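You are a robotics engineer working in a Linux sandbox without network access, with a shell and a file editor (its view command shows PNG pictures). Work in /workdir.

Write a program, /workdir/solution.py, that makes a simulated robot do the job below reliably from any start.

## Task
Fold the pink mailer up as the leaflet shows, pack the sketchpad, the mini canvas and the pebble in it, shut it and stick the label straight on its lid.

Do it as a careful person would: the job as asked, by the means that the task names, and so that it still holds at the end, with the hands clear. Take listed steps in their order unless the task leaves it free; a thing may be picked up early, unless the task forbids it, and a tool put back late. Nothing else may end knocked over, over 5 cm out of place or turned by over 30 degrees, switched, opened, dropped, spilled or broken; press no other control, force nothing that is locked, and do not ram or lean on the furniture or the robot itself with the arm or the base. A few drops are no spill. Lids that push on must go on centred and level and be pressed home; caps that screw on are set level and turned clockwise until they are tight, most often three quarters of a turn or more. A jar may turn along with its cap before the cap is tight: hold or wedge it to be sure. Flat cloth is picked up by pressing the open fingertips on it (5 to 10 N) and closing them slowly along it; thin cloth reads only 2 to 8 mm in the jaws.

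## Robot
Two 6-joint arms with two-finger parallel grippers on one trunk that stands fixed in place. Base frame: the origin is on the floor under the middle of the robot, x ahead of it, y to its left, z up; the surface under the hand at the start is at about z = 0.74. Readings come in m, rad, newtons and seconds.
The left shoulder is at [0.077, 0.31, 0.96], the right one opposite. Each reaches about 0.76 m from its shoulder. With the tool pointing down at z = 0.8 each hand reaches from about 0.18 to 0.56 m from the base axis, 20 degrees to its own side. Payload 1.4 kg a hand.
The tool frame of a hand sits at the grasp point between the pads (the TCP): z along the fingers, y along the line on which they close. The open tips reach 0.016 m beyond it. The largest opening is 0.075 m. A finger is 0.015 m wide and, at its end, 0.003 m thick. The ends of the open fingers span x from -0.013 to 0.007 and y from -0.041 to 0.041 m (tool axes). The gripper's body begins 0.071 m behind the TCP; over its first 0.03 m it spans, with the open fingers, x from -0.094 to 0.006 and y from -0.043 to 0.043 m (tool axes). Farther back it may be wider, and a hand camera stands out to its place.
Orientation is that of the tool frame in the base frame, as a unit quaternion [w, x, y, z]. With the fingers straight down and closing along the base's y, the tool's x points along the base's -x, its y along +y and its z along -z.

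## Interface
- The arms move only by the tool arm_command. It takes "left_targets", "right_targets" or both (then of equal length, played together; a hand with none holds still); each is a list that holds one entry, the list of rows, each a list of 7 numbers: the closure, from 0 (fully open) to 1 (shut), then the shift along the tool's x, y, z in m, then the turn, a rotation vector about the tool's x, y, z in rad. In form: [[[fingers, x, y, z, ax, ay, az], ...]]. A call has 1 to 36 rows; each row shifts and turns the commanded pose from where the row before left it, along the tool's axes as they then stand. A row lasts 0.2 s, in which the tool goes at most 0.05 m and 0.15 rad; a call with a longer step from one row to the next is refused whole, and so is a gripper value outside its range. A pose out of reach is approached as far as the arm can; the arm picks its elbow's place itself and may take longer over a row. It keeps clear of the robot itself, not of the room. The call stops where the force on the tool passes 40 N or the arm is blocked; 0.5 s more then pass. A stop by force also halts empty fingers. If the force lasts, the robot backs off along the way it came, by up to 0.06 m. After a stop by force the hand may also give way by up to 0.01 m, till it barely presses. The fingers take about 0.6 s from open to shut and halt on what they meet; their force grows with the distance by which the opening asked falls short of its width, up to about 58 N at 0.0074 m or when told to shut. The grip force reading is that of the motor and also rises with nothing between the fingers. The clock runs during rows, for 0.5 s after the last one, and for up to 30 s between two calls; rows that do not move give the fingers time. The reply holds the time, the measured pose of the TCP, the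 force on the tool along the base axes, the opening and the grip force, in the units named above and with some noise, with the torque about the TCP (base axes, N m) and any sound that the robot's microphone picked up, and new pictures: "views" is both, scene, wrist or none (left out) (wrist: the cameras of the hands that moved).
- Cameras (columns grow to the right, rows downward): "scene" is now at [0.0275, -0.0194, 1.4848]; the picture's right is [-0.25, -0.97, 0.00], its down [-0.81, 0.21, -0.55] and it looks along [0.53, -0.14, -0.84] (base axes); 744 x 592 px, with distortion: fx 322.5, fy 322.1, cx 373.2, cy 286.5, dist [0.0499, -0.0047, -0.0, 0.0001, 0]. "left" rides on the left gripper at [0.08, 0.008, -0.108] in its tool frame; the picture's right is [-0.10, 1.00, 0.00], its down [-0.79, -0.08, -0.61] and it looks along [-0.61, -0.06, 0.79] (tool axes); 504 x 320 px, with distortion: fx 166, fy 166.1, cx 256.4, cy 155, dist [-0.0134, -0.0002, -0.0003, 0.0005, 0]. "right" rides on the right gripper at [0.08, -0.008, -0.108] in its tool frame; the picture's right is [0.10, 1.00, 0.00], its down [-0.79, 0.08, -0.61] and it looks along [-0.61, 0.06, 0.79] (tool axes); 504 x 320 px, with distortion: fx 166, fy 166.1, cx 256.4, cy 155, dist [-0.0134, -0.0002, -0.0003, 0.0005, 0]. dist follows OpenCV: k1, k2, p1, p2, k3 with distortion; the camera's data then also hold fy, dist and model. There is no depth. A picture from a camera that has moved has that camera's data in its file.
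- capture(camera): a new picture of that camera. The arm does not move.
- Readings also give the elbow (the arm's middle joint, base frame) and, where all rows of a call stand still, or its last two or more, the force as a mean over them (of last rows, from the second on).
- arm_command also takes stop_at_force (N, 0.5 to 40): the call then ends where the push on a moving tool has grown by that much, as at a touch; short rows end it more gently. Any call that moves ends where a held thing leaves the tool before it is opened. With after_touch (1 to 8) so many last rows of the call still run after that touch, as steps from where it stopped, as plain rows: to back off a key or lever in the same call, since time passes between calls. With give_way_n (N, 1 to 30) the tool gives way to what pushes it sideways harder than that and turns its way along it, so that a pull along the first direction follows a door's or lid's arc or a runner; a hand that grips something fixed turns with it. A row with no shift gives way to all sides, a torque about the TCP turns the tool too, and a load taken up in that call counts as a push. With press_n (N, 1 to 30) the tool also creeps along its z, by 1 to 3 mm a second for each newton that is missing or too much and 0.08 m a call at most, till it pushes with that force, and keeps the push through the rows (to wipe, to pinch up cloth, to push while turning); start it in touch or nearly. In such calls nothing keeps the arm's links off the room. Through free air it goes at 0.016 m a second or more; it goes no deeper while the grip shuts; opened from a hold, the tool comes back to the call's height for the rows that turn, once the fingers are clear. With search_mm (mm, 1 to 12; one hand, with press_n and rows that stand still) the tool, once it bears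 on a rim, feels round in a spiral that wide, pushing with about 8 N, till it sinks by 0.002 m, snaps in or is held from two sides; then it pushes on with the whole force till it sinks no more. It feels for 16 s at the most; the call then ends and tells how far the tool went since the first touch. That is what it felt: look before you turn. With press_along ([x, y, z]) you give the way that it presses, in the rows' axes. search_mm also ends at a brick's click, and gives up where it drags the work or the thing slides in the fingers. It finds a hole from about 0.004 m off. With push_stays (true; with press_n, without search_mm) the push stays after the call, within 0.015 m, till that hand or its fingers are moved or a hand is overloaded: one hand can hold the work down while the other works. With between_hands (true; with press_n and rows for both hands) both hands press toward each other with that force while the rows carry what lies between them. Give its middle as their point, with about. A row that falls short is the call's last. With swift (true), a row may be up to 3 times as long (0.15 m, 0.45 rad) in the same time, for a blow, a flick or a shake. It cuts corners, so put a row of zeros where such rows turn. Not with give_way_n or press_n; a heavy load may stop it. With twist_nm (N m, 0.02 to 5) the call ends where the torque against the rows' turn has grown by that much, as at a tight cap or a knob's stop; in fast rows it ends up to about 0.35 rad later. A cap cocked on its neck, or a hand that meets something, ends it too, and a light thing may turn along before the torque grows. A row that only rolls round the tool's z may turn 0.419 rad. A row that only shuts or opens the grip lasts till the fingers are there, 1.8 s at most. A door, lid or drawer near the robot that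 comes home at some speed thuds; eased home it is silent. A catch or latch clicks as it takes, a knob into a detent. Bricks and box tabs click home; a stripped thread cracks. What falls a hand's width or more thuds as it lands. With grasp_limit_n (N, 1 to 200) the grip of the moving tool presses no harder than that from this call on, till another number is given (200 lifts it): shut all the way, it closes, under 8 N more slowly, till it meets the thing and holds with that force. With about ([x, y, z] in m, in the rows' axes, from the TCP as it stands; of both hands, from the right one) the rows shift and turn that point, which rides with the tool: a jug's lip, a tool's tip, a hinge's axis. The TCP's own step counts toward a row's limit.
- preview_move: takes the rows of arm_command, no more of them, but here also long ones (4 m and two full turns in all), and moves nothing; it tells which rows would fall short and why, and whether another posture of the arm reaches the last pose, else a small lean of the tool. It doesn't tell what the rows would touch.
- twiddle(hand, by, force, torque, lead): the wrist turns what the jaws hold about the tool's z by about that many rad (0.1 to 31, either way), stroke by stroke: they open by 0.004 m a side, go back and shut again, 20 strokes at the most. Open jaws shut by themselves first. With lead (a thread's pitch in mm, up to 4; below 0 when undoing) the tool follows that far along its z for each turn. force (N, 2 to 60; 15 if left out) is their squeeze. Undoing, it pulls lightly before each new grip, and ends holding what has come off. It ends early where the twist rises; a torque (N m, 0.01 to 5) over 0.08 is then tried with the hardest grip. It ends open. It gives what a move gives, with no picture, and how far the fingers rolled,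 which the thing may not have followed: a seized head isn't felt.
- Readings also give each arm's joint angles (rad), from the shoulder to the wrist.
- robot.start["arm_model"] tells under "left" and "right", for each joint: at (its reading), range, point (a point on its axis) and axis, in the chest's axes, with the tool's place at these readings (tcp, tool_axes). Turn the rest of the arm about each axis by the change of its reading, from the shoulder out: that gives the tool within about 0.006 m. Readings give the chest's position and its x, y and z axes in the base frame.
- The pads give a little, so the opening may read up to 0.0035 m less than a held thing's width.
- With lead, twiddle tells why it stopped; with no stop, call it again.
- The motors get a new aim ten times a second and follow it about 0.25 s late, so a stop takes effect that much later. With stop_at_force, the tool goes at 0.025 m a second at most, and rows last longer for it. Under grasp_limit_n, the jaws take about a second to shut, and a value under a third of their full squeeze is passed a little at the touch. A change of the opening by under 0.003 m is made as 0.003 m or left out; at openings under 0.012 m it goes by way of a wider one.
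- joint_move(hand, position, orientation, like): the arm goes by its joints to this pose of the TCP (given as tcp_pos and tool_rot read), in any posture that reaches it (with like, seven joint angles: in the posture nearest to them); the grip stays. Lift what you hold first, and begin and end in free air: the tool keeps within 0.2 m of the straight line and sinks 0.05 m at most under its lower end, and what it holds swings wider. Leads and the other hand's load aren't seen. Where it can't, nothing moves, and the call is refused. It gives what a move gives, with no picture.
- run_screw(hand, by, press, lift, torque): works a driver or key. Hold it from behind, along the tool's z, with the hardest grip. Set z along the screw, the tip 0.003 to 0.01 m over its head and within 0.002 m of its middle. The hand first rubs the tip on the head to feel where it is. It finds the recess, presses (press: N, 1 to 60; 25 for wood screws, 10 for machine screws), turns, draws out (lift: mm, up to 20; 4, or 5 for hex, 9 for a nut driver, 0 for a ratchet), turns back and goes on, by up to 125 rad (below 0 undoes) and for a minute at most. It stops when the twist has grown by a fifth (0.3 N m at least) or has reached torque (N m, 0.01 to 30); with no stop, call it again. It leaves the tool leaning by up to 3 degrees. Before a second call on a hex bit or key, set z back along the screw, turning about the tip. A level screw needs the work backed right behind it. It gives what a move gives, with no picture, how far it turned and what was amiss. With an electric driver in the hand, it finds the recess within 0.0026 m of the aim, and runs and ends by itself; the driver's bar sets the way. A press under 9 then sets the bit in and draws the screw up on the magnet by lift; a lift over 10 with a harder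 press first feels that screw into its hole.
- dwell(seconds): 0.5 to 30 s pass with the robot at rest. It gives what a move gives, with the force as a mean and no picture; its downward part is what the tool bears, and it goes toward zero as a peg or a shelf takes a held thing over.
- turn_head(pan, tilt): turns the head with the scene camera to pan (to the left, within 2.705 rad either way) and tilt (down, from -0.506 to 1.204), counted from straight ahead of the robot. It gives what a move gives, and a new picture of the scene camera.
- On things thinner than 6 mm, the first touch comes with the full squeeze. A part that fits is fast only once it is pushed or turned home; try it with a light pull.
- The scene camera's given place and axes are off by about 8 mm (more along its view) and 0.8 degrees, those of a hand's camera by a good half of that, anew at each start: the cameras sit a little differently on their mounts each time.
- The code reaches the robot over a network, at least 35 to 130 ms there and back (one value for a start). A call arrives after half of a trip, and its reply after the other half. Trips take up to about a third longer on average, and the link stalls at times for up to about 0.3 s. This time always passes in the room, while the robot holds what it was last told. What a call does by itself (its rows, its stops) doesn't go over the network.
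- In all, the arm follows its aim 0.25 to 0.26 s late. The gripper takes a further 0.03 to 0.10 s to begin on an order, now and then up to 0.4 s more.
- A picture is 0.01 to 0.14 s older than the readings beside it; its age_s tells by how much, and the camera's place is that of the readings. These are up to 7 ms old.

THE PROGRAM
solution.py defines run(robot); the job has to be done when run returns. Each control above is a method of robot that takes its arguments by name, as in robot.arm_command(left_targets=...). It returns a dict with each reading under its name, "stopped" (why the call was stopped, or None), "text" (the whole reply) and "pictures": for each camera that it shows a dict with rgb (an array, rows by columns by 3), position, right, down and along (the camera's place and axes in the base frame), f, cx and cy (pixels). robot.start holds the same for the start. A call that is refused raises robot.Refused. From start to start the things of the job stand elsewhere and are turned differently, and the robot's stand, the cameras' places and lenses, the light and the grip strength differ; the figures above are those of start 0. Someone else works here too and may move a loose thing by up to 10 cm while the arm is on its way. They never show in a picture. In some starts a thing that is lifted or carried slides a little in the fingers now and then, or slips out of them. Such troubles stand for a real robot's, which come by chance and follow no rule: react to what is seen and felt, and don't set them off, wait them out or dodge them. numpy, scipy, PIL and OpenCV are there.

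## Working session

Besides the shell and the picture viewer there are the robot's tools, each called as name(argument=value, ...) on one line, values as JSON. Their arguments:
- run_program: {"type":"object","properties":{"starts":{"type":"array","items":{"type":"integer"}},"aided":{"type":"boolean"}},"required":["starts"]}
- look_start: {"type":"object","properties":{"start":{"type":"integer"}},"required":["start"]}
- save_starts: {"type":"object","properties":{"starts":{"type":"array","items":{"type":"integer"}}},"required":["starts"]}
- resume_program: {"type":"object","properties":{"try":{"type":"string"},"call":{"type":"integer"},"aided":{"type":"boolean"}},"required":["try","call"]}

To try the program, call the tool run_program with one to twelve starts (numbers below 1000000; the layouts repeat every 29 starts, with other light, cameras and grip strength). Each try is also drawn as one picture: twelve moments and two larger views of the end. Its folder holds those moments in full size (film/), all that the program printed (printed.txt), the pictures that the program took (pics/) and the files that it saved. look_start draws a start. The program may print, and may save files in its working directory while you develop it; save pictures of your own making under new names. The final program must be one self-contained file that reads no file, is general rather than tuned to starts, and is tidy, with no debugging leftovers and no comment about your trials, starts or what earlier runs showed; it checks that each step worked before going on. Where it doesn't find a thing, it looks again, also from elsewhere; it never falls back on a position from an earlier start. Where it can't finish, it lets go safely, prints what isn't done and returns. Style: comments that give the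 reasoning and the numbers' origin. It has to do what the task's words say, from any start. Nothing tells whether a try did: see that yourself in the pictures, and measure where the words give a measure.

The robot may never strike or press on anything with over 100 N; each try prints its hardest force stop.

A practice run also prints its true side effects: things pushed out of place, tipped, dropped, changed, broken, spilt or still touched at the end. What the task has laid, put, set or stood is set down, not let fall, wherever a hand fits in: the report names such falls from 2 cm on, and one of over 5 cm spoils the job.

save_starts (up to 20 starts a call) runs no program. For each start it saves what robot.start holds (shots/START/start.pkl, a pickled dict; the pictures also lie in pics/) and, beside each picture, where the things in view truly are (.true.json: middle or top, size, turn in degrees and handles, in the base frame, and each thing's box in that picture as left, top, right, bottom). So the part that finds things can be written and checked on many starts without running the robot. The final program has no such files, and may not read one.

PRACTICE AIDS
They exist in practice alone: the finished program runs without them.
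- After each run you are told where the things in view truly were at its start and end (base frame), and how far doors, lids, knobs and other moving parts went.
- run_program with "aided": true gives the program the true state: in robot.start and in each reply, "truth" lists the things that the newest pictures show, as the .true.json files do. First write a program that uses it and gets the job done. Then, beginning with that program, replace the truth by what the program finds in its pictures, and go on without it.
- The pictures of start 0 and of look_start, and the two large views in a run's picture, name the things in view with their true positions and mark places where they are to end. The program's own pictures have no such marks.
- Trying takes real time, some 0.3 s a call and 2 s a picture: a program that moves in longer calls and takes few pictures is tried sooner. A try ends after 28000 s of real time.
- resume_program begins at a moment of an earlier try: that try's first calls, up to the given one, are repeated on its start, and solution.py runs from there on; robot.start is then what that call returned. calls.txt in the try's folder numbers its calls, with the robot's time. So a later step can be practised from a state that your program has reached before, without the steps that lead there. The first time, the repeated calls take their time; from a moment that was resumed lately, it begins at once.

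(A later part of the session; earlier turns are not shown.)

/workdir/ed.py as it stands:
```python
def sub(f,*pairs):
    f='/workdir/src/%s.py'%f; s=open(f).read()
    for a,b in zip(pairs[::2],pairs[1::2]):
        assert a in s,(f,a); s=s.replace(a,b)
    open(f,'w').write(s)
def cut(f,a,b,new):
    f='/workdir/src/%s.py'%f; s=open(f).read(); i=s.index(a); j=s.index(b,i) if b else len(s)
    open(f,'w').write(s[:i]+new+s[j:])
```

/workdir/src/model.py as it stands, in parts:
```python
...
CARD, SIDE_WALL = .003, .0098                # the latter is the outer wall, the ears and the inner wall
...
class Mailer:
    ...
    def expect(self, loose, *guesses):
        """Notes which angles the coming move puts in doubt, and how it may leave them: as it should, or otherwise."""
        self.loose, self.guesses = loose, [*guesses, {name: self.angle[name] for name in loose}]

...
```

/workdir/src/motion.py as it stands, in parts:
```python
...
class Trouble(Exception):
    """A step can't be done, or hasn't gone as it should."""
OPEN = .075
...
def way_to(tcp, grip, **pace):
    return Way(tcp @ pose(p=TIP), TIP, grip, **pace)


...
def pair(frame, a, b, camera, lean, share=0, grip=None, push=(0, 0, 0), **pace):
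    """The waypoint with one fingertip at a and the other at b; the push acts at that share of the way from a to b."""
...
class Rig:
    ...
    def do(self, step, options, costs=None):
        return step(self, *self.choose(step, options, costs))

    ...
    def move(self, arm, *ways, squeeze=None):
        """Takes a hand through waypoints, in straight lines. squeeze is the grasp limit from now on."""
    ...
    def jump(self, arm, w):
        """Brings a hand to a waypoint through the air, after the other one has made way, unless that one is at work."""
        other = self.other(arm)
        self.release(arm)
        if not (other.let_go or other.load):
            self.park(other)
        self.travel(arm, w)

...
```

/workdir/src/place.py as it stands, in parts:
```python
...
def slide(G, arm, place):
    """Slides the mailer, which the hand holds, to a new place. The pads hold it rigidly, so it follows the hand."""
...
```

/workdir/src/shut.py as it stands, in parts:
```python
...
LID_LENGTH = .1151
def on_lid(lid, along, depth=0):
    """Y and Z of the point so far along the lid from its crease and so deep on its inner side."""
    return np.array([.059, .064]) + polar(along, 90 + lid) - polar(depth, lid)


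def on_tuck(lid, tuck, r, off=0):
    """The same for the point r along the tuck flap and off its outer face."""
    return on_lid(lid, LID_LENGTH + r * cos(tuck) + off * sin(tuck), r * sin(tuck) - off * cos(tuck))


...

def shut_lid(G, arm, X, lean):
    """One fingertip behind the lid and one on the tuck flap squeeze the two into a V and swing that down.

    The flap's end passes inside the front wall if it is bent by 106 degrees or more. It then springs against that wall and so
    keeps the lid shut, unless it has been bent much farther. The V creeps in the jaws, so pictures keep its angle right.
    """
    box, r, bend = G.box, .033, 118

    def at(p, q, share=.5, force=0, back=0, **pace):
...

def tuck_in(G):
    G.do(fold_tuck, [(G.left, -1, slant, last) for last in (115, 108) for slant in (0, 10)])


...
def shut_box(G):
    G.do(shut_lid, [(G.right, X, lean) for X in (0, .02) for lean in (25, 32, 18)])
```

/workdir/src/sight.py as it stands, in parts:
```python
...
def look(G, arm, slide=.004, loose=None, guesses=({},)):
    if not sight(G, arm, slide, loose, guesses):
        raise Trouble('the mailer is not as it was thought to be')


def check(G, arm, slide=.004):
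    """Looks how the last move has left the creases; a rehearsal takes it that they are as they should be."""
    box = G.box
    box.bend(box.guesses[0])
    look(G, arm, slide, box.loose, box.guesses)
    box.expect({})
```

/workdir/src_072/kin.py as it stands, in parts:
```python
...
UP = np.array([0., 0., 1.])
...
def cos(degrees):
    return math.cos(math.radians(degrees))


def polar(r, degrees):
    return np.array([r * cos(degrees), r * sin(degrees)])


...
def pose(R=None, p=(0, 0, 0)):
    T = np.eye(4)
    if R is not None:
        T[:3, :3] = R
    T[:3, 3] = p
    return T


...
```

resume_program(try="074_start5", call=327, aided=true)

```text
start 5: the program ran to its end; ended at 774 s after 17 calls; force stops 0; side effects: mailer flap is still touched; picture: runs/076_start5/film.png
truly, at the start (base frame, m): pink mailer middle [0.395, -0.132, 0.741], turned -70.0 degrees; sketchpad middle [0.414, 0.235, 0.754], turned -14.0 degrees; pink mailer inside top [0.399, -0.13, 0.743], turned -70.0 degrees; mini canvas middle [0.503, 0.257, 0.754], turned -98.0 degrees; pebble middle [0.486, 0.179, 0.755], turned 78.0 degrees; label middle [0.622, 0.191, 0.821], turned -102.0 degrees; pink mailer left front ear middle [0.272, -0.053, 0.741], turned to -0.0 degrees (shut 90.0, open 0.0); pink mailer left outer wall middle [0.352, -0.014, 0.741], turned to -0.0 degrees (shut 90.0, open 0.0); pink mailer left wall top middle [0.341, 0.018, 0.741], turned to 0.0 degrees (shut 90.0, open 0.0); pink mailer left inner wall middle [0.329, 0.051, 0.741], turned to 0.0 degrees (shut 90.0, open 0.0); pink mailer front wall middle [0.311, -0.163, 0.741], turned to 0.0 degrees (shut 90.0, open 0.0); pink mailer left back ear middle [0.439, 0.008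, 0.741], turned to 0.0 degrees (shut 90.0, open 0.0); small grey board middle [0.553, 0.205, 0.743], turned -102.0 degrees; pink mailer back wall middle [0.481, -0.101, 0.741], turned to -0.0 degrees (shut 90.0, open 0.0); pink mailer right front ear middle [0.352, -0.271, 0.741], turned to -0.0 degrees (shut 90.0, open 0.0); pink mailer left lid wing middle [0.528, 0.029, 0.741], turned to 0.0 degrees (shut 90.0, open 0.0)
truly, at the end (base frame, m): pink mailer middle [0.416, -0.093, 0.741], turned -115.0 degrees; sketchpad middle [0.434, -0.062, 0.751], turned 66.0 degrees; pink mailer inside top [0.42, -0.094, 0.743], turned -115.0 degrees; mini canvas middle [0.43, -0.132, 0.751], turned 156.0 degrees; pebble middle [0.381, -0.11, 0.752], turned 59.0 degrees; label middle [0.622, 0.191, 0.821], turned -102.0 degrees; pink mailer tuck flap middle [0.358, -0.066, 0.838], turned to 73.5 degrees (shut 90.0, open 0.0); pink mailer lid middle [0.422, -0.096, 0.831], turned to 61.2 degrees (shut 90.0, open 0.0); pink mailer front wall middle [0.362, -0.068, 0.773], turned to 89.7 degrees (shut 90.0, open 0.0); pink mailer right lid wing middle [0.378, -0.165, 0.811], turned to 90.4 degrees (shut 90.0, open 0.0); pink mailer right wall top middle [0.378, -0.175, 0.805], turned to 83.3 degrees (shut 90.0, open 0.0); pink mailer left lid wing middle [0.446, -0.016, 0.811], turned to 88.5 degrees (shut 90.0, open 0.0); pink mailer right front ear middle [0.349, -0.161, 0.772], turned to 89.5 degrees (shut 90.0, open 0.0); pink mailer left wall top middle [0.454, -0.011, 0.805], turned to 81.8 degrees (shut 90.0, open 0.0); pink mailer right inner wall middle [0.38, -0.171, 0.774], turned to 96.0 degrees (shut 90.0, open 0.0); pink mailer right outer wall middle [0.377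, -0.178, 0.773], turned to 89.6 degrees (shut 90.0, open 0.0)
truly, parts that move: pink mailer left front ear turns from 90 (shut) to 0 (open) degrees: -0 at the start, -0 to 89.8 on the way, 89.5 at the end; pink mailer left outer wall turns from 90 (shut) to 0 (open) degrees: -0 at the start, -0 to 90.2 on the way, 89.6 at the end; pink mailer left wall top turns from 90 (shut) to 0 (open) degrees: 0 at the start, 0 to 81.8 on the way, 81.8 at the end; pink mailer left inner wall turns from 90 (shut) to 0 (open) degrees: 0 at the start, 0 to 98.8 on the way, 97.5 at the end; pink mailer front wall turns from 90 (shut) to 0 (open) degrees: 0 at the start, 0 to 89.7 on the way, 89.7 at the end; pink mailer left back ear turns from 90 (shut) to 0 (open) degrees: 0 at the start, 0 to 0 on the way, 0 at the end; pink mailer back wall turns from 90 (shut) to 0 (open) degrees: -0 at the start, -0 to 91.2 on the way, 91.2 at the end; pink mailer right front ear turns from 90 (shut) to 0 (open) degrees: -0 at the start, -0 to 89.5 on the way, 89.5 at the end
```

```bash
cd /workdir; cut -c1-150 runs/076_start5/log.txt | awk '/> shut_lid/{f=1} f'
```

```text
> shut_lid R 0 32 
 .336 l [-459 -374 231] e [1 2 1] [0 -0 -0] F [1 1 0] g34.7/0 
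 .337 r [1 50 257] e [1 -1 -1] [-0 0 -0] F [1 -0 0] g51.1/0 
look338 r  98/7 dm[3 2 0] d[1 2 -0] h[0 0 0]0.1 lid=-1(-1) tuck=45(42) Lt=90(82) Li=90(98) Lw=93(88) Rw=90(90)
 .339 r [4 43 162] e [4 -2 3] [-1 -1 -1] F [1 -1 4] g43.7/1 
look340 r  149/9 dm[2 -2 -0] d[-1 -4 -0] h[-0 1 -0]0.1 lid=10(9) tuck=94(94) Lt=90(82) Li=90(98)
 .341 r [1 -14 136] e [1 -15 -0] [-3 0 1] F [-1 -1 4] g34.3/2 
look342 r  142/18 dm[4 -0 -0] d[6 -1 -0] h[-0 0 -0]0.1 lid=42(42) tuck=94(94) Lt=90(82)
 .343 r [-1 -23 114] e [-1 -4 -1] [-1 1 0] F [-1 -0 2] g27.7/0 
look344 r  131/6 dm[2 1 0] d[23 -7 -1] h[0 0 -0]0.3 lid=62(61) tuck=73(74) Lt=90(82)
shutting the lid: the tuck flap has slipped from the jaws
== looking round | call 344 t 773 real 67 [418 -92 -115]
```

```bash
cd /workdir; cat > e.py <<'EOF'
from ed import *
cut('shut','def shut_lid','def tuck_in','''def at_lid(G, arm, X, lean):
    """Makes waypoints with one fingertip at p and the other at q (Y and Z), and a push down and towards the back."""
    def W(p, q, share=.5, down=0, back=0, speed=.07, **pace):
        return pair(G.box.frame, [X, *p], [X, *q], (arm.s, 0, 0), (arm.s * lean, 0), share, push=(0, back, -down), speed=speed, **pace)
    return W


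def wedge(W, lid, tuck, r, *push, off=0, **pace):
    return W(on_lid(lid, LID_LENGTH - r, -.002 - off), on_tuck(lid, tuck, r, .002 + off), .5, *push, turn=.45, **pace)


def enter_wedge(G, arm, W, r, give):
    """Presses the tuck flap down with one fingertip, r from its crease, and brings the other one behind the lid.

    On the way the lid leans forward by `give` degrees. The fingertip follows that, or it would slide towards the crease.
    """
    box, force = G.box, .085 / r

    def over(more, tuck, share=0, up=0, **pace):
        q = on_tuck(lid + more * give, tuck, r, .002) + [0, up]
        return W(q + [min(OPEN, r + .024), 0], q, .8, share * force, share * force / 4, **pace)

    lid = box.angle['lid']
    G.jump(arm, over(0, box.angle['tuck'], up=.055, speed=.2, wait=1))
    look(G, arm, .006, {'lid': 4, 'tuck': 6, ('wing', -1): 2, ('wing', 1): 2})
    lid, rest = box.angle['lid'], min(box.angle['tuck'], 70)
    G.move(arm, over(0, rest, up=.02), over(0, rest), over(.8, rest + 14, .35), over(1, 90, .7), over(.8, 104, .9),
           wedge(W, lid + .7 * give, 110, r, force, force / 4, wait=1))
    box.bend({'lid': lid + give, 'tuck': 105})


def narrowed(G, arm, r, bend):
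    """The opening that brings the V in the jaws to that bend, from how a picture shows it."""
    box = G.box
    if G.rehearsing or FAKE:
        return 2 * r * cos(bend / 2) + CARD
    look(G, arm, .005, {'lid': 6, 'tuck': 8}, [{}, {'tuck': 90}, {'tuck': 125}, {'tuck': 70, 'lid': box.angle['lid'] + 10}])
    if box.angle['tuck'] < 85:
        raise Trouble('the tuck flap has slipped from the jaws')
    return (arm.opening - CARD) * min(1, cos(bend / 2) / cos(box.angle['tuck'] / 2)) + CARD


def break_lid(G, arm, X, lean):
    """Breaks the lid's crease, which gives with a jerk at 23 degrees. Pressed down by a narrow V, the box doesn't slide."""
    W, r = at_lid(G, arm, X, lean), .028
    G.box.expect({'lid': 6, 'tuck': 8}, {'lid': 10, 'tuck': 58}, {'lid': 0, 'tuck': 58}, {'lid': 25, 'tuck': 58})
    enter_wedge(G, arm, W, r, 6)
    G.say('entry', arm)  #dev
    G.move(arm, wedge(W, 14, 112, r, 5, 0), wedge(W, 22, 112, r, 5, -.8), wedge(W, 28, 112, r, 3, 0))
    G.say('broken', arm)  #dev
    G.move(arm, wedge(W, 16, 108, r, 1.5, .5), wedge(W, 10, 80, r, off=.004), wedge(W, 10, 60, r, off=.012))
    G.move(arm, way_to(pose(p=.05 * UP) @ arm.aim.tcp, arm.aim.grip, wait=1))
    check(G, arm, .006)


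def shut_lid(G, arm, X, lean):
    """One fingertip behind the lid and one on the tuck flap squeeze the two into a V and swing that down.

    The flap's end passes inside the front wall if it is bent by 106 degrees or more. It then springs against that wall and so
    keeps the lid shut, unless it has been bent much farther. The V creeps in the jaws, so pictures keep its angle right.
    """
    box, W, r, bend = G.box, at_lid(G, arm, X, lean), .044, 119

    def on_top(lid, slope=8, gap=.06, force=0, off=0, speed=.05, **pace):
        p = on_lid(lid, LID_LENGTH - r, -.002 - off)
        return W(p, p - polar(gap, slope), 0, force, speed=speed, **pace)

    box.expect({'lid': 5, 'tuck': 8}, dict.fromkeys(('lid', 'tuck', ('wing', -1), ('wing', 1)), 90),
               *[{'lid': lid, 'tuck': tuck} for lid in (49, 25, 10) for tuck in (42, 68)])
    enter_wedge(G, arm, W, r, 15)
    lid = box.angle['lid']
    grip = narrowed(G, arm, r, bend)
    G.move(arm, wedge(W, lid - 4, bend, r, 2, .6, grip=grip), wedge(W, 35, bend, r, 1.4, .5, grip=grip))
    box.bend({'lid': 35, 'tuck': 112})
    grip = narrowed(G, arm, r, bend)
    G.move(arm, wedge(W, 36, bend, r, 1.4, .5, grip=grip), wedge(W, 50, bend, r, 1.2, .5, grip=grip))
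    box.bend({'lid': 50, 'tuck': 112})
    grip, last = narrowed(G, arm, r, bend), 117 - box.angle['lid']
    G.move(arm, wedge(W, 51, bend, r, 1.2, .5, grip=grip), wedge(W, last, bend, r, 1, .5, grip=grip))
    G.say('in', arm)  #dev
    G.move(arm, on_top(last + 2, 27, .054, 1), on_top(last + 6, 12, force=1.5), on_top(90, force=4, speed=.04),
           on_top(90, force=14, wait=2), on_top(90, off=.003), on_top(90, off=.03), on_top(90, off=.12, speed=.2, wait=1))
    check(G, arm, .008)


''')
sub('shut',"""    G.do(shut_lid, [(G.right, X, lean) for X in (0, .02) for lean in (25, 32, 18)])""","""    postures = [(G.right, X, lean) for X in (0, .02) for lean in (25, 32, 18)]
    if G.box.angle['lid'] < 4:
        G.do(break_lid, postures)
    G.do(shut_lid, postures)""")
EOF
python3 e.py; ./mk.py from=074_start5:327 lost=0 && python3 dry.py 5 | tail -1; grep -v '^ \.' dry/5/log.txt | head
```

```text
resume 074_start5 call 327 shutting the lid
built 2623
== shutting the lid | call 327 t 0 real 0 [384 -96 -103]
> bring_there (0.41 -0.08 -132) 
> carry L -1 -38 (0.41 -0.08 -132) 
> break_lid R 0 32 
> shut_lid R 0 25 
== laying the label | call 346 t 48 real 4 [409 -74 -133]
> lay_somehow 0 -1 
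> lay L 0 -1 0 35 
== pressing the label on | call 359 t 82 real 4 [409 -74 -133]
> smooth R 
```

```bash
cd /workdir && ls && wc -l src/*.py && cat src/shut.py
```

```text
__pycache__
an1.py
an2.py
an3.py
an4.py
an5.py
an6.py
an7.py
an8.py
an9.py
avg.npy
cams.pkl
chart.png
coll.pkl
d.sh
dry
dry.py
dryall.sh
e.py
ed.py
errs.pkl
exp.py
exp_030.py
exp_051.py
f10.py
f11.py
f2.py
f3.py
f4.py
f5.py
f6.py
f7.py
f8.py
f9.py
feas.py
fits.pkl
gen_prev.py
lab.py
last.py
lg.sh
log.txt
m1.png
m2.png
marks.pkl
mk.py
montage.py
pics
prev.pkl
prev_data.py
rec.pkl
runs
shots
solution.py
src
src_050
src_064
src_067
src_068
src_072
start0
t1.py
t10.py
t11.py
t12.py
t13.py
t2.py
t3.py
t4.py
t5.py
t6.py
t7.py
t8.py
t9.py
topview.py
trace.pkl
vis.py
   238 src/desk.py
   118 src/dev.py
   403 src/fold.py
   166 src/kin.py
   145 src/label.py
   100 src/main.py
   133 src/model.py
   448 src/motion.py
   156 src/pack.py
   192 src/place.py
   184 src/shut.py
   337 src/sight.py
  2620 total


# ------------------------------------------------------------------------------------------------------------ the lid
#
# The lid stands upright on the back wall at an angle of 0, and is shut at 90.

LID_LENGTH = .1151


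def on_lid(lid, along, depth=0):
    """Y and Z of the point so far along the lid from its crease and so deep on its inner side."""
    return np.array([.059, .064]) + polar(along, 90 + lid) - polar(depth, lid)


def on_tuck(lid, tuck, r, off=0):
    """The same for the point r along the tuck flap and off its outer face."""
    return on_lid(lid, LID_LENGTH + r * cos(tuck) + off * sin(tuck), r * sin(tuck) - off * cos(tuck))


def glance(G, arm, s, loose):
    """Looks at the box from beside its lid."""
    def from_there(G, lean, Y):
        G.jump(arm, way(G.box.frame, [s * .17, Y, .15], FRONT, (s * lean, 0), gap=.05, wait=1))

    G.do(from_there, [(lean, Y) for Y in (.04, 0) for lean in (45, 30)])
    look(G, arm, .004, loose)


def fold_tuck(G, arm, s, slant, last):
    """Grips the tuck flap from its end and rolls it over; it then rests at about 48 degrees."""
    box = G.box

    def W(lid, tuck, gap=0, back=0, **pace):
        flap = box.frame @ pose(rot([math.radians(lid + tuck), 0, 0]), [s * .056, *on_tuck(lid, tuck, .02)])
        return Way(flap @ pose(axes([-s * cos(slant), 0, -sin(slant)], -UP)), TIP + back * UP, gap, **pace)

    glance(G, arm, s, {'lid': 3, ('wing', s): 4})
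    lid, rest = box.angle['lid'], 48
    G.jump(arm, W(lid, 0, .05, .1))
    G.move(arm, W(lid, 0, .045, .04, wait=1))
    G.move(arm, G.trimmed(arm, W(lid, 0, .045, speed=.1)))
    G.clasp(arm, 0)
    confirm_grip(G, arm, 'the tuck flap')
    box.expect({'lid': 4, 'tuck': 6}, {'tuck': rest})
    G.move(arm, *[W(lid - 6 * u, last * u, turn=.55) for u in np.linspace(0, 1, 7)[1:]])
    G.say('tuck', arm)  #dev
    confirm_grip(G, arm, 'the tuck flap', most=.008)
    G.move(arm, W(lid, (rest + last) / 2), W(lid, rest + 8), W(lid, rest + 8, .035), W(lid, rest + 8, .035, .1))
    box.bend({'tuck': rest})
    box.expect({})


def fold_wing(G, arm, s, lean, twist):
    """Sweeps a wing in with one finger and pinches it against the lid with the other one behind that.

    A wing has to rest at 88 to 95 degrees: with less it lands on the side wall, with more it is in the tuck flap's way.
    Only a bend to about 168 degrees leaves that much, and the jaws' gap sets this bend whatever the arm's error.
    """
    box, name = G.box, ('wing', s)

    def V(X, depth, gap, along=.064, lid=0, push=(0, 0, 0), **pace):
        # X and depth are those of the front finger's pad.
        w = way(box.frame @ pose(spin(s * twist), [s * X, *on_lid(box.angle['lid'] + lid, along, depth)]), (0, 0, 0), (-s, 0, 0),
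                (s * lean, 0), FRONT, gap, **pace)
        w.push = box.frame[:3, :3] @ np.asarray(push, float)
        return w

    def W(wing, off=.005, r=.04, force=0, up=0, **pace):
        return V(.082 + r * cos(wing) + off * sin(wing), r * sin(wing) - off * cos(wing), .062, np.interp(wing, (40, 100), (.054, .064)) + up,
                 push=force * np.array([-s * sin(wing), -cos(wing), 0]), **pace)

    G.jump(arm, W(box.angle[name], .015, .085, up=.045, wait=1))
    look(G, arm, loose={'lid': 3, name: 5})
    start = box.angle[name]
    # An unbroken crease takes up to 5.5 N and pushes the lid along before it gives. A wing that is nearly there is pinched harder.
    fresh, tight = start < 15, np.interp(start, (70, 86), (.014, .011))
    sweep = [W(a, force=np.interp(a, (0, 24, 50, 100), (2, 5.5, 4, 3.5) if fresh else (1, 2, 3, 3.5)),
               lid=fresh * np.interp(a, (0, 24, 50, 90), (2, 12, 7, 0)), speed=.07) for a in np.linspace(start, 108, 2 + round((108 - start) / 14))]
    box.expect({'lid': 4, name: 7}, {name: 90}, {name: 62}, {name: 30})
    G.move(arm, W(start, .022, .07, up=.02), W(start, .022, speed=.1), *sweep, V(.066, .042, .046, push=(-3 * s, 0, 0), wait=1),
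           V(.048, .037, .038, push=(-6 * s, 0, 0), speed=.06, wait=1), V(.042, tight - .0015, tight, speed=.05, wait=2))
    G.say('pinched', arm)  #dev
    G.move(arm, V(.05, .036, .046, speed=.08), V(.062, .064, OPEN, speed=.1), V(.1, .064, OPEN, .08), V(.14, .064, OPEN, .11, wait=1))
    check(G, arm)


def at_lid(G, arm, X, lean):
    """Makes waypoints with one fingertip at p and the other at q (Y and Z), and a push down and towards the back."""
    def W(p, q, share=.5, down=0, back=0, speed=.07, **pace):
        return pair(G.box.frame, [X, *p], [X, *q], (arm.s, 0, 0), (arm.s * lean, 0), share, push=(0, back, -down), speed=speed, **pace)
    return W


def wedge(W, lid, tuck, r, *push, off=0, **pace):
    return W(on_lid(lid, LID_LENGTH - r, -.002 - off), on_tuck(lid, tuck, r, .002 + off), .5, *push, turn=.45, **pace)


def enter_wedge(G, arm, W, r, give):
    """Presses the tuck flap down with one fingertip, r from its crease, and brings the other one behind the lid.

    On the way the lid leans forward by `give` degrees. The fingertip follows that, or it would slide towards the crease.
    """
    box, force = G.box, .085 / r

    def over(more, tuck, share=0, up=0, **pace):
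        q = on_tuck(lid + more * give, tuck, r, .002) + [0, up]
        return W(q + [min(OPEN, r + .024), 0], q, .8, share * force, share * force / 4, **pace)

    lid = box.angle['lid']
    G.jump(arm, over(0, box.angle['tuck'], up=.055, speed=.2, wait=1))
    look(G, arm, .006, {'lid': 4, 'tuck': 6, ('wing', -1): 2, ('wing', 1): 2})
    lid, rest = box.angle['lid'], min(box.angle['tuck'], 70)
    G.move(arm, over(0, rest, up=.02), over(0, rest), over(.8, rest + 14, .35), over(1, 90, .7), over(.8, 104, .9),
           wedge(W, lid + .7 * give, 110, r, force, force / 4, wait=1))
    box.bend({'lid': lid + give, 'tuck': 105})


def narrowed(G, arm, r, bend):
    """The opening that brings the V in the jaws to that bend, from how a picture shows it."""
    box = G.box
    if G.rehearsing or FAKE:
        return 2 * r * cos(bend / 2) + CARD
    look(G, arm, .005, {'lid': 6, 'tuck': 8}, [{}, {'tuck': 90}, {'tuck': 125}, {'tuck': 70, 'lid': box.angle['lid'] + 10}])
    if box.angle['tuck'] < 85:
        raise Trouble('the tuck flap has slipped from the jaws')
    return (arm.opening - CARD) * min(1, cos(bend / 2) / cos(box.angle['tuck'] / 2)) + CARD


def break_lid(G, arm, X, lean):
    """Breaks the lid's crease, which gives with a jerk at 23 degrees. Pressed down by a narrow V, the box doesn't slide."""
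    W, r = at_lid(G, arm, X, lean), .028
    G.box.expect({'lid': 6, 'tuck': 8}, {'lid': 10, 'tuck': 58}, {'lid': 0, 'tuck': 58}, {'lid': 25, 'tuck': 58})
    enter_wedge(G, arm, W, r, 6)
    G.say('entry', arm)  #dev
    G.move(arm, wedge(W, 14, 112, r, 5, 0), wedge(W, 22, 112, r, 5, -.8), wedge(W, 28, 112, r, 3, 0))
    G.say('broken', arm)  #dev
    G.move(arm, wedge(W, 16, 108, r, 1.5, .5), wedge(W, 10, 80, r, off=.004), wedge(W, 10, 60, r, off=.012))
    G.move(arm, way_to(pose(p=.05 * UP) @ arm.aim.tcp, arm.aim.grip, wait=1))
    check(G, arm, .006)


def shut_lid(G, arm, X, lean):
    """One fingertip behind the lid and one on the tuck flap squeeze the two into a V and swing that down.

    The flap's end passes inside the front wall if it is bent by 106 degrees or more. It then springs against that wall and so
    keeps the lid shut, unless it has been bent much farther. The V creeps in the jaws, so pictures keep its angle right.
    """
    box, W, r, bend = G.box, at_lid(G, arm, X, lean), .044, 119

    def on_top(lid, slope=8, gap=.06, force=0, off=0, speed=.05, **pace):
        p = on_lid(lid, LID_LENGTH - r, -.002 - off)
        return W(p, p - polar(gap, slope), 0, force, speed=speed, **pace)

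    box.expect({'lid': 5, 'tuck': 8}, dict.fromkeys(('lid', 'tuck', ('wing', -1), ('wing', 1)), 90),
               *[{'lid': lid, 'tuck': tuck} for lid in (49, 25, 10) for tuck in (42, 68)])
    enter_wedge(G, arm, W, r, 15)
    lid = box.angle['lid']
    grip = narrowed(G, arm, r, bend)
    G.move(arm, wedge(W, lid - 4, bend, r, 2, .6, grip=grip), wedge(W, 35, bend, r, 1.4, .5, grip=grip))
    box.bend({'lid': 35, 'tuck': 112})
    grip = narrowed(G, arm, r, bend)
    G.move(arm, wedge(W, 36, bend, r, 1.4, .5, grip=grip), wedge(W, 50, bend, r, 1.2, .5, grip=grip))
    box.bend({'lid': 50, 'tuck': 112})
    grip, last = narrowed(G, arm, r, bend), 117 - box.angle['lid']
    G.move(arm, wedge(W, 51, bend, r, 1.2, .5, grip=grip), wedge(W, last, bend, r, 1, .5, grip=grip))
    G.say('in', arm)  #dev
    G.move(arm, on_top(last + 2, 27, .054, 1), on_top(last + 6, 12, force=1.5), on_top(90, force=4, speed=.04),
           on_top(90, force=14, wait=2), on_top(90, off=.003), on_top(90, off=.03), on_top(90, off=.12, speed=.2, wait=1))
    check(G, arm, .008)


def tuck_in(G):
    G.do(fold_tuck, [(G.left, -1, slant, last) for last in (115, 108) for slant in (0, 10)])


def wing_in(G, s):
    G.do(fold_wing, [(G.arms[s > 0], s, 40, twist) for twist in (12, 16, 8, 20, 4)])


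def shut_box(G):
    postures = [(G.right, X, lean) for X in (0, .02) for lean in (25, 32, 18)]
    if G.box.angle['lid'] < 4:
        G.do(break_lid, postures)
    G.do(shut_lid, postures)
```

resume_program(try="074_start5", call=327, aided=true)

```text
start 5: the program ran to its end; ended at 806 s after 36 calls; force stops 0; side effects: mailer flap is still touched; picture: runs/077_start5/film.png
truly, at the start (base frame, m): pink mailer middle [0.395, -0.132, 0.741], turned -70.0 degrees; sketchpad middle [0.414, 0.235, 0.754], turned -14.0 degrees; pink mailer inside top [0.399, -0.13, 0.743], turned -70.0 degrees; mini canvas middle [0.503, 0.257, 0.754], turned -98.0 degrees; pebble middle [0.486, 0.179, 0.755], turned 78.0 degrees; label middle [0.622, 0.191, 0.821], turned -102.0 degrees; pink mailer left front ear middle [0.272, -0.053, 0.741], turned to -0.0 degrees (shut 90.0, open 0.0); pink mailer left outer wall middle [0.352, -0.014, 0.741], turned to -0.0 degrees (shut 90.0, open 0.0); pink mailer left wall top middle [0.341, 0.018, 0.741], turned to 0.0 degrees (shut 90.0, open 0.0); pink mailer left inner wall middle [0.329, 0.051, 0.741], turned to 0.0 degrees (shut 90.0, open 0.0); pink mailer front wall middle [0.311, -0.163, 0.741], turned to 0.0 degrees (shut 90.0, open 0.0); pink mailer left back ear middle [0.439, 0.008, 0.741], turned to 0.0 degrees (shut 90.0, open 0.0); small grey board middle [0.553, 0.205, 0.743], turned -102.0 degrees; pink mailer back wall middle [0.481, -0.101, 0.741], turned to -0.0 degrees (shut 90.0, open 0.0); pink mailer right front ear middle [0.352, -0.271, 0.741], turned to -0.0 degrees (shut 90.0, open 0.0); pink mailer left lid wing middle [0.528, 0.029, 0.741], turned to 0.0 degrees (shut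 90.0, open 0.0)
truly, at the end (base frame, m): pink mailer middle [0.45, -0.112, 0.741], turned -132.0 degrees; sketchpad middle [0.475, -0.086, 0.751], turned 49.0 degrees; pink mailer inside top [0.453, -0.115, 0.743], turned -132.0 degrees; mini canvas middle [0.449, -0.154, 0.751], turned 138.0 degrees; pebble middle [0.409, -0.117, 0.752], turned 42.0 degrees; label middle [0.622, 0.191, 0.821], turned -102.0 degrees; pink mailer tuck flap middle [0.398, -0.065, 0.805], turned to 66.6 degrees (shut 90.0, open 0.0); pink mailer lid middle [0.451, -0.114, 0.816], turned to 77.5 degrees (shut 90.0, open 0.0); pink mailer front wall middle [0.406, -0.073, 0.773], turned to 90.7 degrees (shut 90.0, open 0.0); pink mailer right lid wing middle [0.392, -0.171, 0.793], turned to 90.3 degrees (shut 90.0, open 0.0); pink mailer right wall top middle [0.389, -0.179, 0.805], turned to 83.4 degrees (shut 90.0, open 0.0); pink mailer right front ear middle [0.365, -0.157, 0.771], turned to 89.5 degrees (shut 90.0, open 0.0); pink mailer right inner wall middle [0.392, -0.176, 0.774], turned to 95.9 degrees (shut 90.0, open 0.0); pink mailer left lid wing middle [0.503, -0.049, 0.793], turned to 89.0 degrees (shut 90.0, open 0.0); pink mailer left wall top middle [0.51, -0.046, 0.805], turned to 82.3 degrees (shut 90.0, open 0.0); pink mailer right outer wall middle [0.387, -0.182, 0.773], turned to 89.6 degrees (shut 90.0, open 0.0)
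truly, parts that move: pink mailer left front ear turns from 90 (shut) to 0 (open) degrees: -0 at the start, -0 to 89.8 on the way, 89.5 at the end; pink mailer left outer wall turns from 90 (shut) to 0 (open) degrees: -0 at the start, -0 to 90.2 on the way, 89.6 at the end; pink mailer left wall top turns from 90 (shut) to 0 (open) degrees: 0 at the start, 0 to 82.3 on the way, 82.3 at the end; pink mailer left inner wall turns from 90 (shut) to 0 (open) degrees: 0 at the start, 0 to 98.8 on the way, 97.1 at the end; pink mailer front wall turns from 90 (shut) to 0 (open) degrees: 0 at the start, 0 to 91 on the way, 90.7 at the end; pink mailer left back ear turns from 90 (shut) to 0 (open) degrees: 0 at the start, 0 to 0 on the way, 0 at the end; pink mailer back wall turns from 90 (shut) to 0 (open) degrees: -0 at the start, -0 to 91.2 on the way, 91.2 at the end; pink mailer right front ear turns from 90 (shut) to 0 (open) degrees: -0 at the start, -0 to 89.5 on the way, 89.5 at the end
```

```bash
cd /workdir && awk '/> break_lid/{p=1} p' runs/077_start5/log.txt | cut -c1-190 | head -90
```

```text
> break_lid R 0 32 
 .336 l [-307 -513 233] e [-1 1 3] [-0 0 0] F [0 1 -0] g34.7/0 
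 .337 r [2 52 251] e [2 -2 -4] [-1 -1 -0] F [0 -0 0] g51.9/0 
look338 r  91/5 dm[2 1 -0] d[1 2 -0] h[0 -0 0]0.1 lid=-1(-1) tuck=44(42) Lt=90(82) Li=90(97) Lw=93(88) Rw=90(90)
 .339 r [2 40 164] e [2 -1 4] [-1 0 -0] F [2 -1 5] g35.9/1 
entry Li=97 Lt=82 Lw=88 Ri=96 Rt=83 lid=10 tuck=96 dm[-2 -1 0] 
 .341 r [2 -9 144] e [2 -11 -0] [-3 0 1] F [-1 -1 4] g35.5/1 
broken Lt=82 Lw=88 Ri=96 Rt=83 lid=38 tuck=88 dm[-2 -1 0] 
 .343 r [2 38 176] e [2 1 -0] [0 0 -0] F [1 -1 -0] g62.8/0 
 .344 r [1 37 224] e [1 -0 -2] [0 0 0] F [-1 -1 -1] g62.8/0 
look345 r  137/0 dm[0 1 -0] d[-2 0 -0] h[-0 0 -0]0.1 lid=16(17) tuck=57(55) Lt=90(82) Li=90(97)
> shut_lid R 0 25 
 .346 r [1 -2 243] e [1 -1 -2] [-0 -0 -0] F [-0 -0 0] g67.9/0 
look347 r  123/5 dm[2 1 -0] d[2 -0 0] h[-0 0 -0]0.0 lid=16(17) tuck=55(55) Lt=90(82) Lw=93(88) Rw=90(90)
 .348 r [0 1 134] e [0 -1 2] [-0 0 0] F [1 -1 2] g54.2/1 
look349 r  141/12 dm[4 -1 -1] d[8 -9 -1] h[-0 0 -0]0.2 lid=34(34) tuck=94(94) Lt=90(82)
 .350 r [-2 -12 124] e [-2 -8 2] [-1 1 0] F [-2 -2 3] g40.2/2 
look351 r  110/13 dm[1 -1 -0] d[4 -2 -1] h[0 1 1]0.1 lid=45(44) tuck=110(109) Lt=90(82)
 .352 r [-4 -19 106] e [-4 -2 3] [-0 1 -0] F [-0 -1 3] g34.7/3 
look353 r  81/16 dm[-1 0 -0] d[7 -5 -0] h[0 0 0]0.1 lid=59(58) tuck=113(113) Lt=90(82)
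 .355 r [-4 -24 97] e [-4 -2 4] [-0 1 0] F [-0 -1 3] g32.4/3 
in Lt=82 Lw=88 Ri=96 Rt=83 lid=64 dm[11 -6 -1] 
 .357 r [-1 -10 187] e [-1 2 1] [-0 0 -0] F [0 0 -0] g60.5/0 
look358 r  122/6 dm[-0 2 0] d[12 -6 -0] h[-0 -0 -0]0.0 lid=48(47) tuck=56(56) Lt=90(82)
== shutting the lid | call 358 t 795 real 76 [441 -101 -134]
> bring_there (0.441 -0.101 -134) 
> shut_lid R 0 25 
 .359 r [-1 -55 187] e [-1 1 0] [-0 0 -0] F [2 -0 -0] g68.3/0 
look361 r  119/3 dm[-0 2 0] d[-0 0 -0] h[-0 0 -0]0.0 lid=48(47) tuck=57(56) Lt=90(82) Lw=90(89) Rw=90(90)
 .362 r [5 -30 85] e [5 -4 -7] [-1 -1 0] F [-1 -1 1] g53.4/0 
look363 r  123/11 dm[-2 2 -1] d[7 -9 1] h[-0 1 0]0.0 lid=79(78) tuck=67(67) Lt=90(82)
shutting the lid: the tuck flap has slipped from the jaws
== looking round | call 363 t 805 real 92 [448 -110 -133]
```

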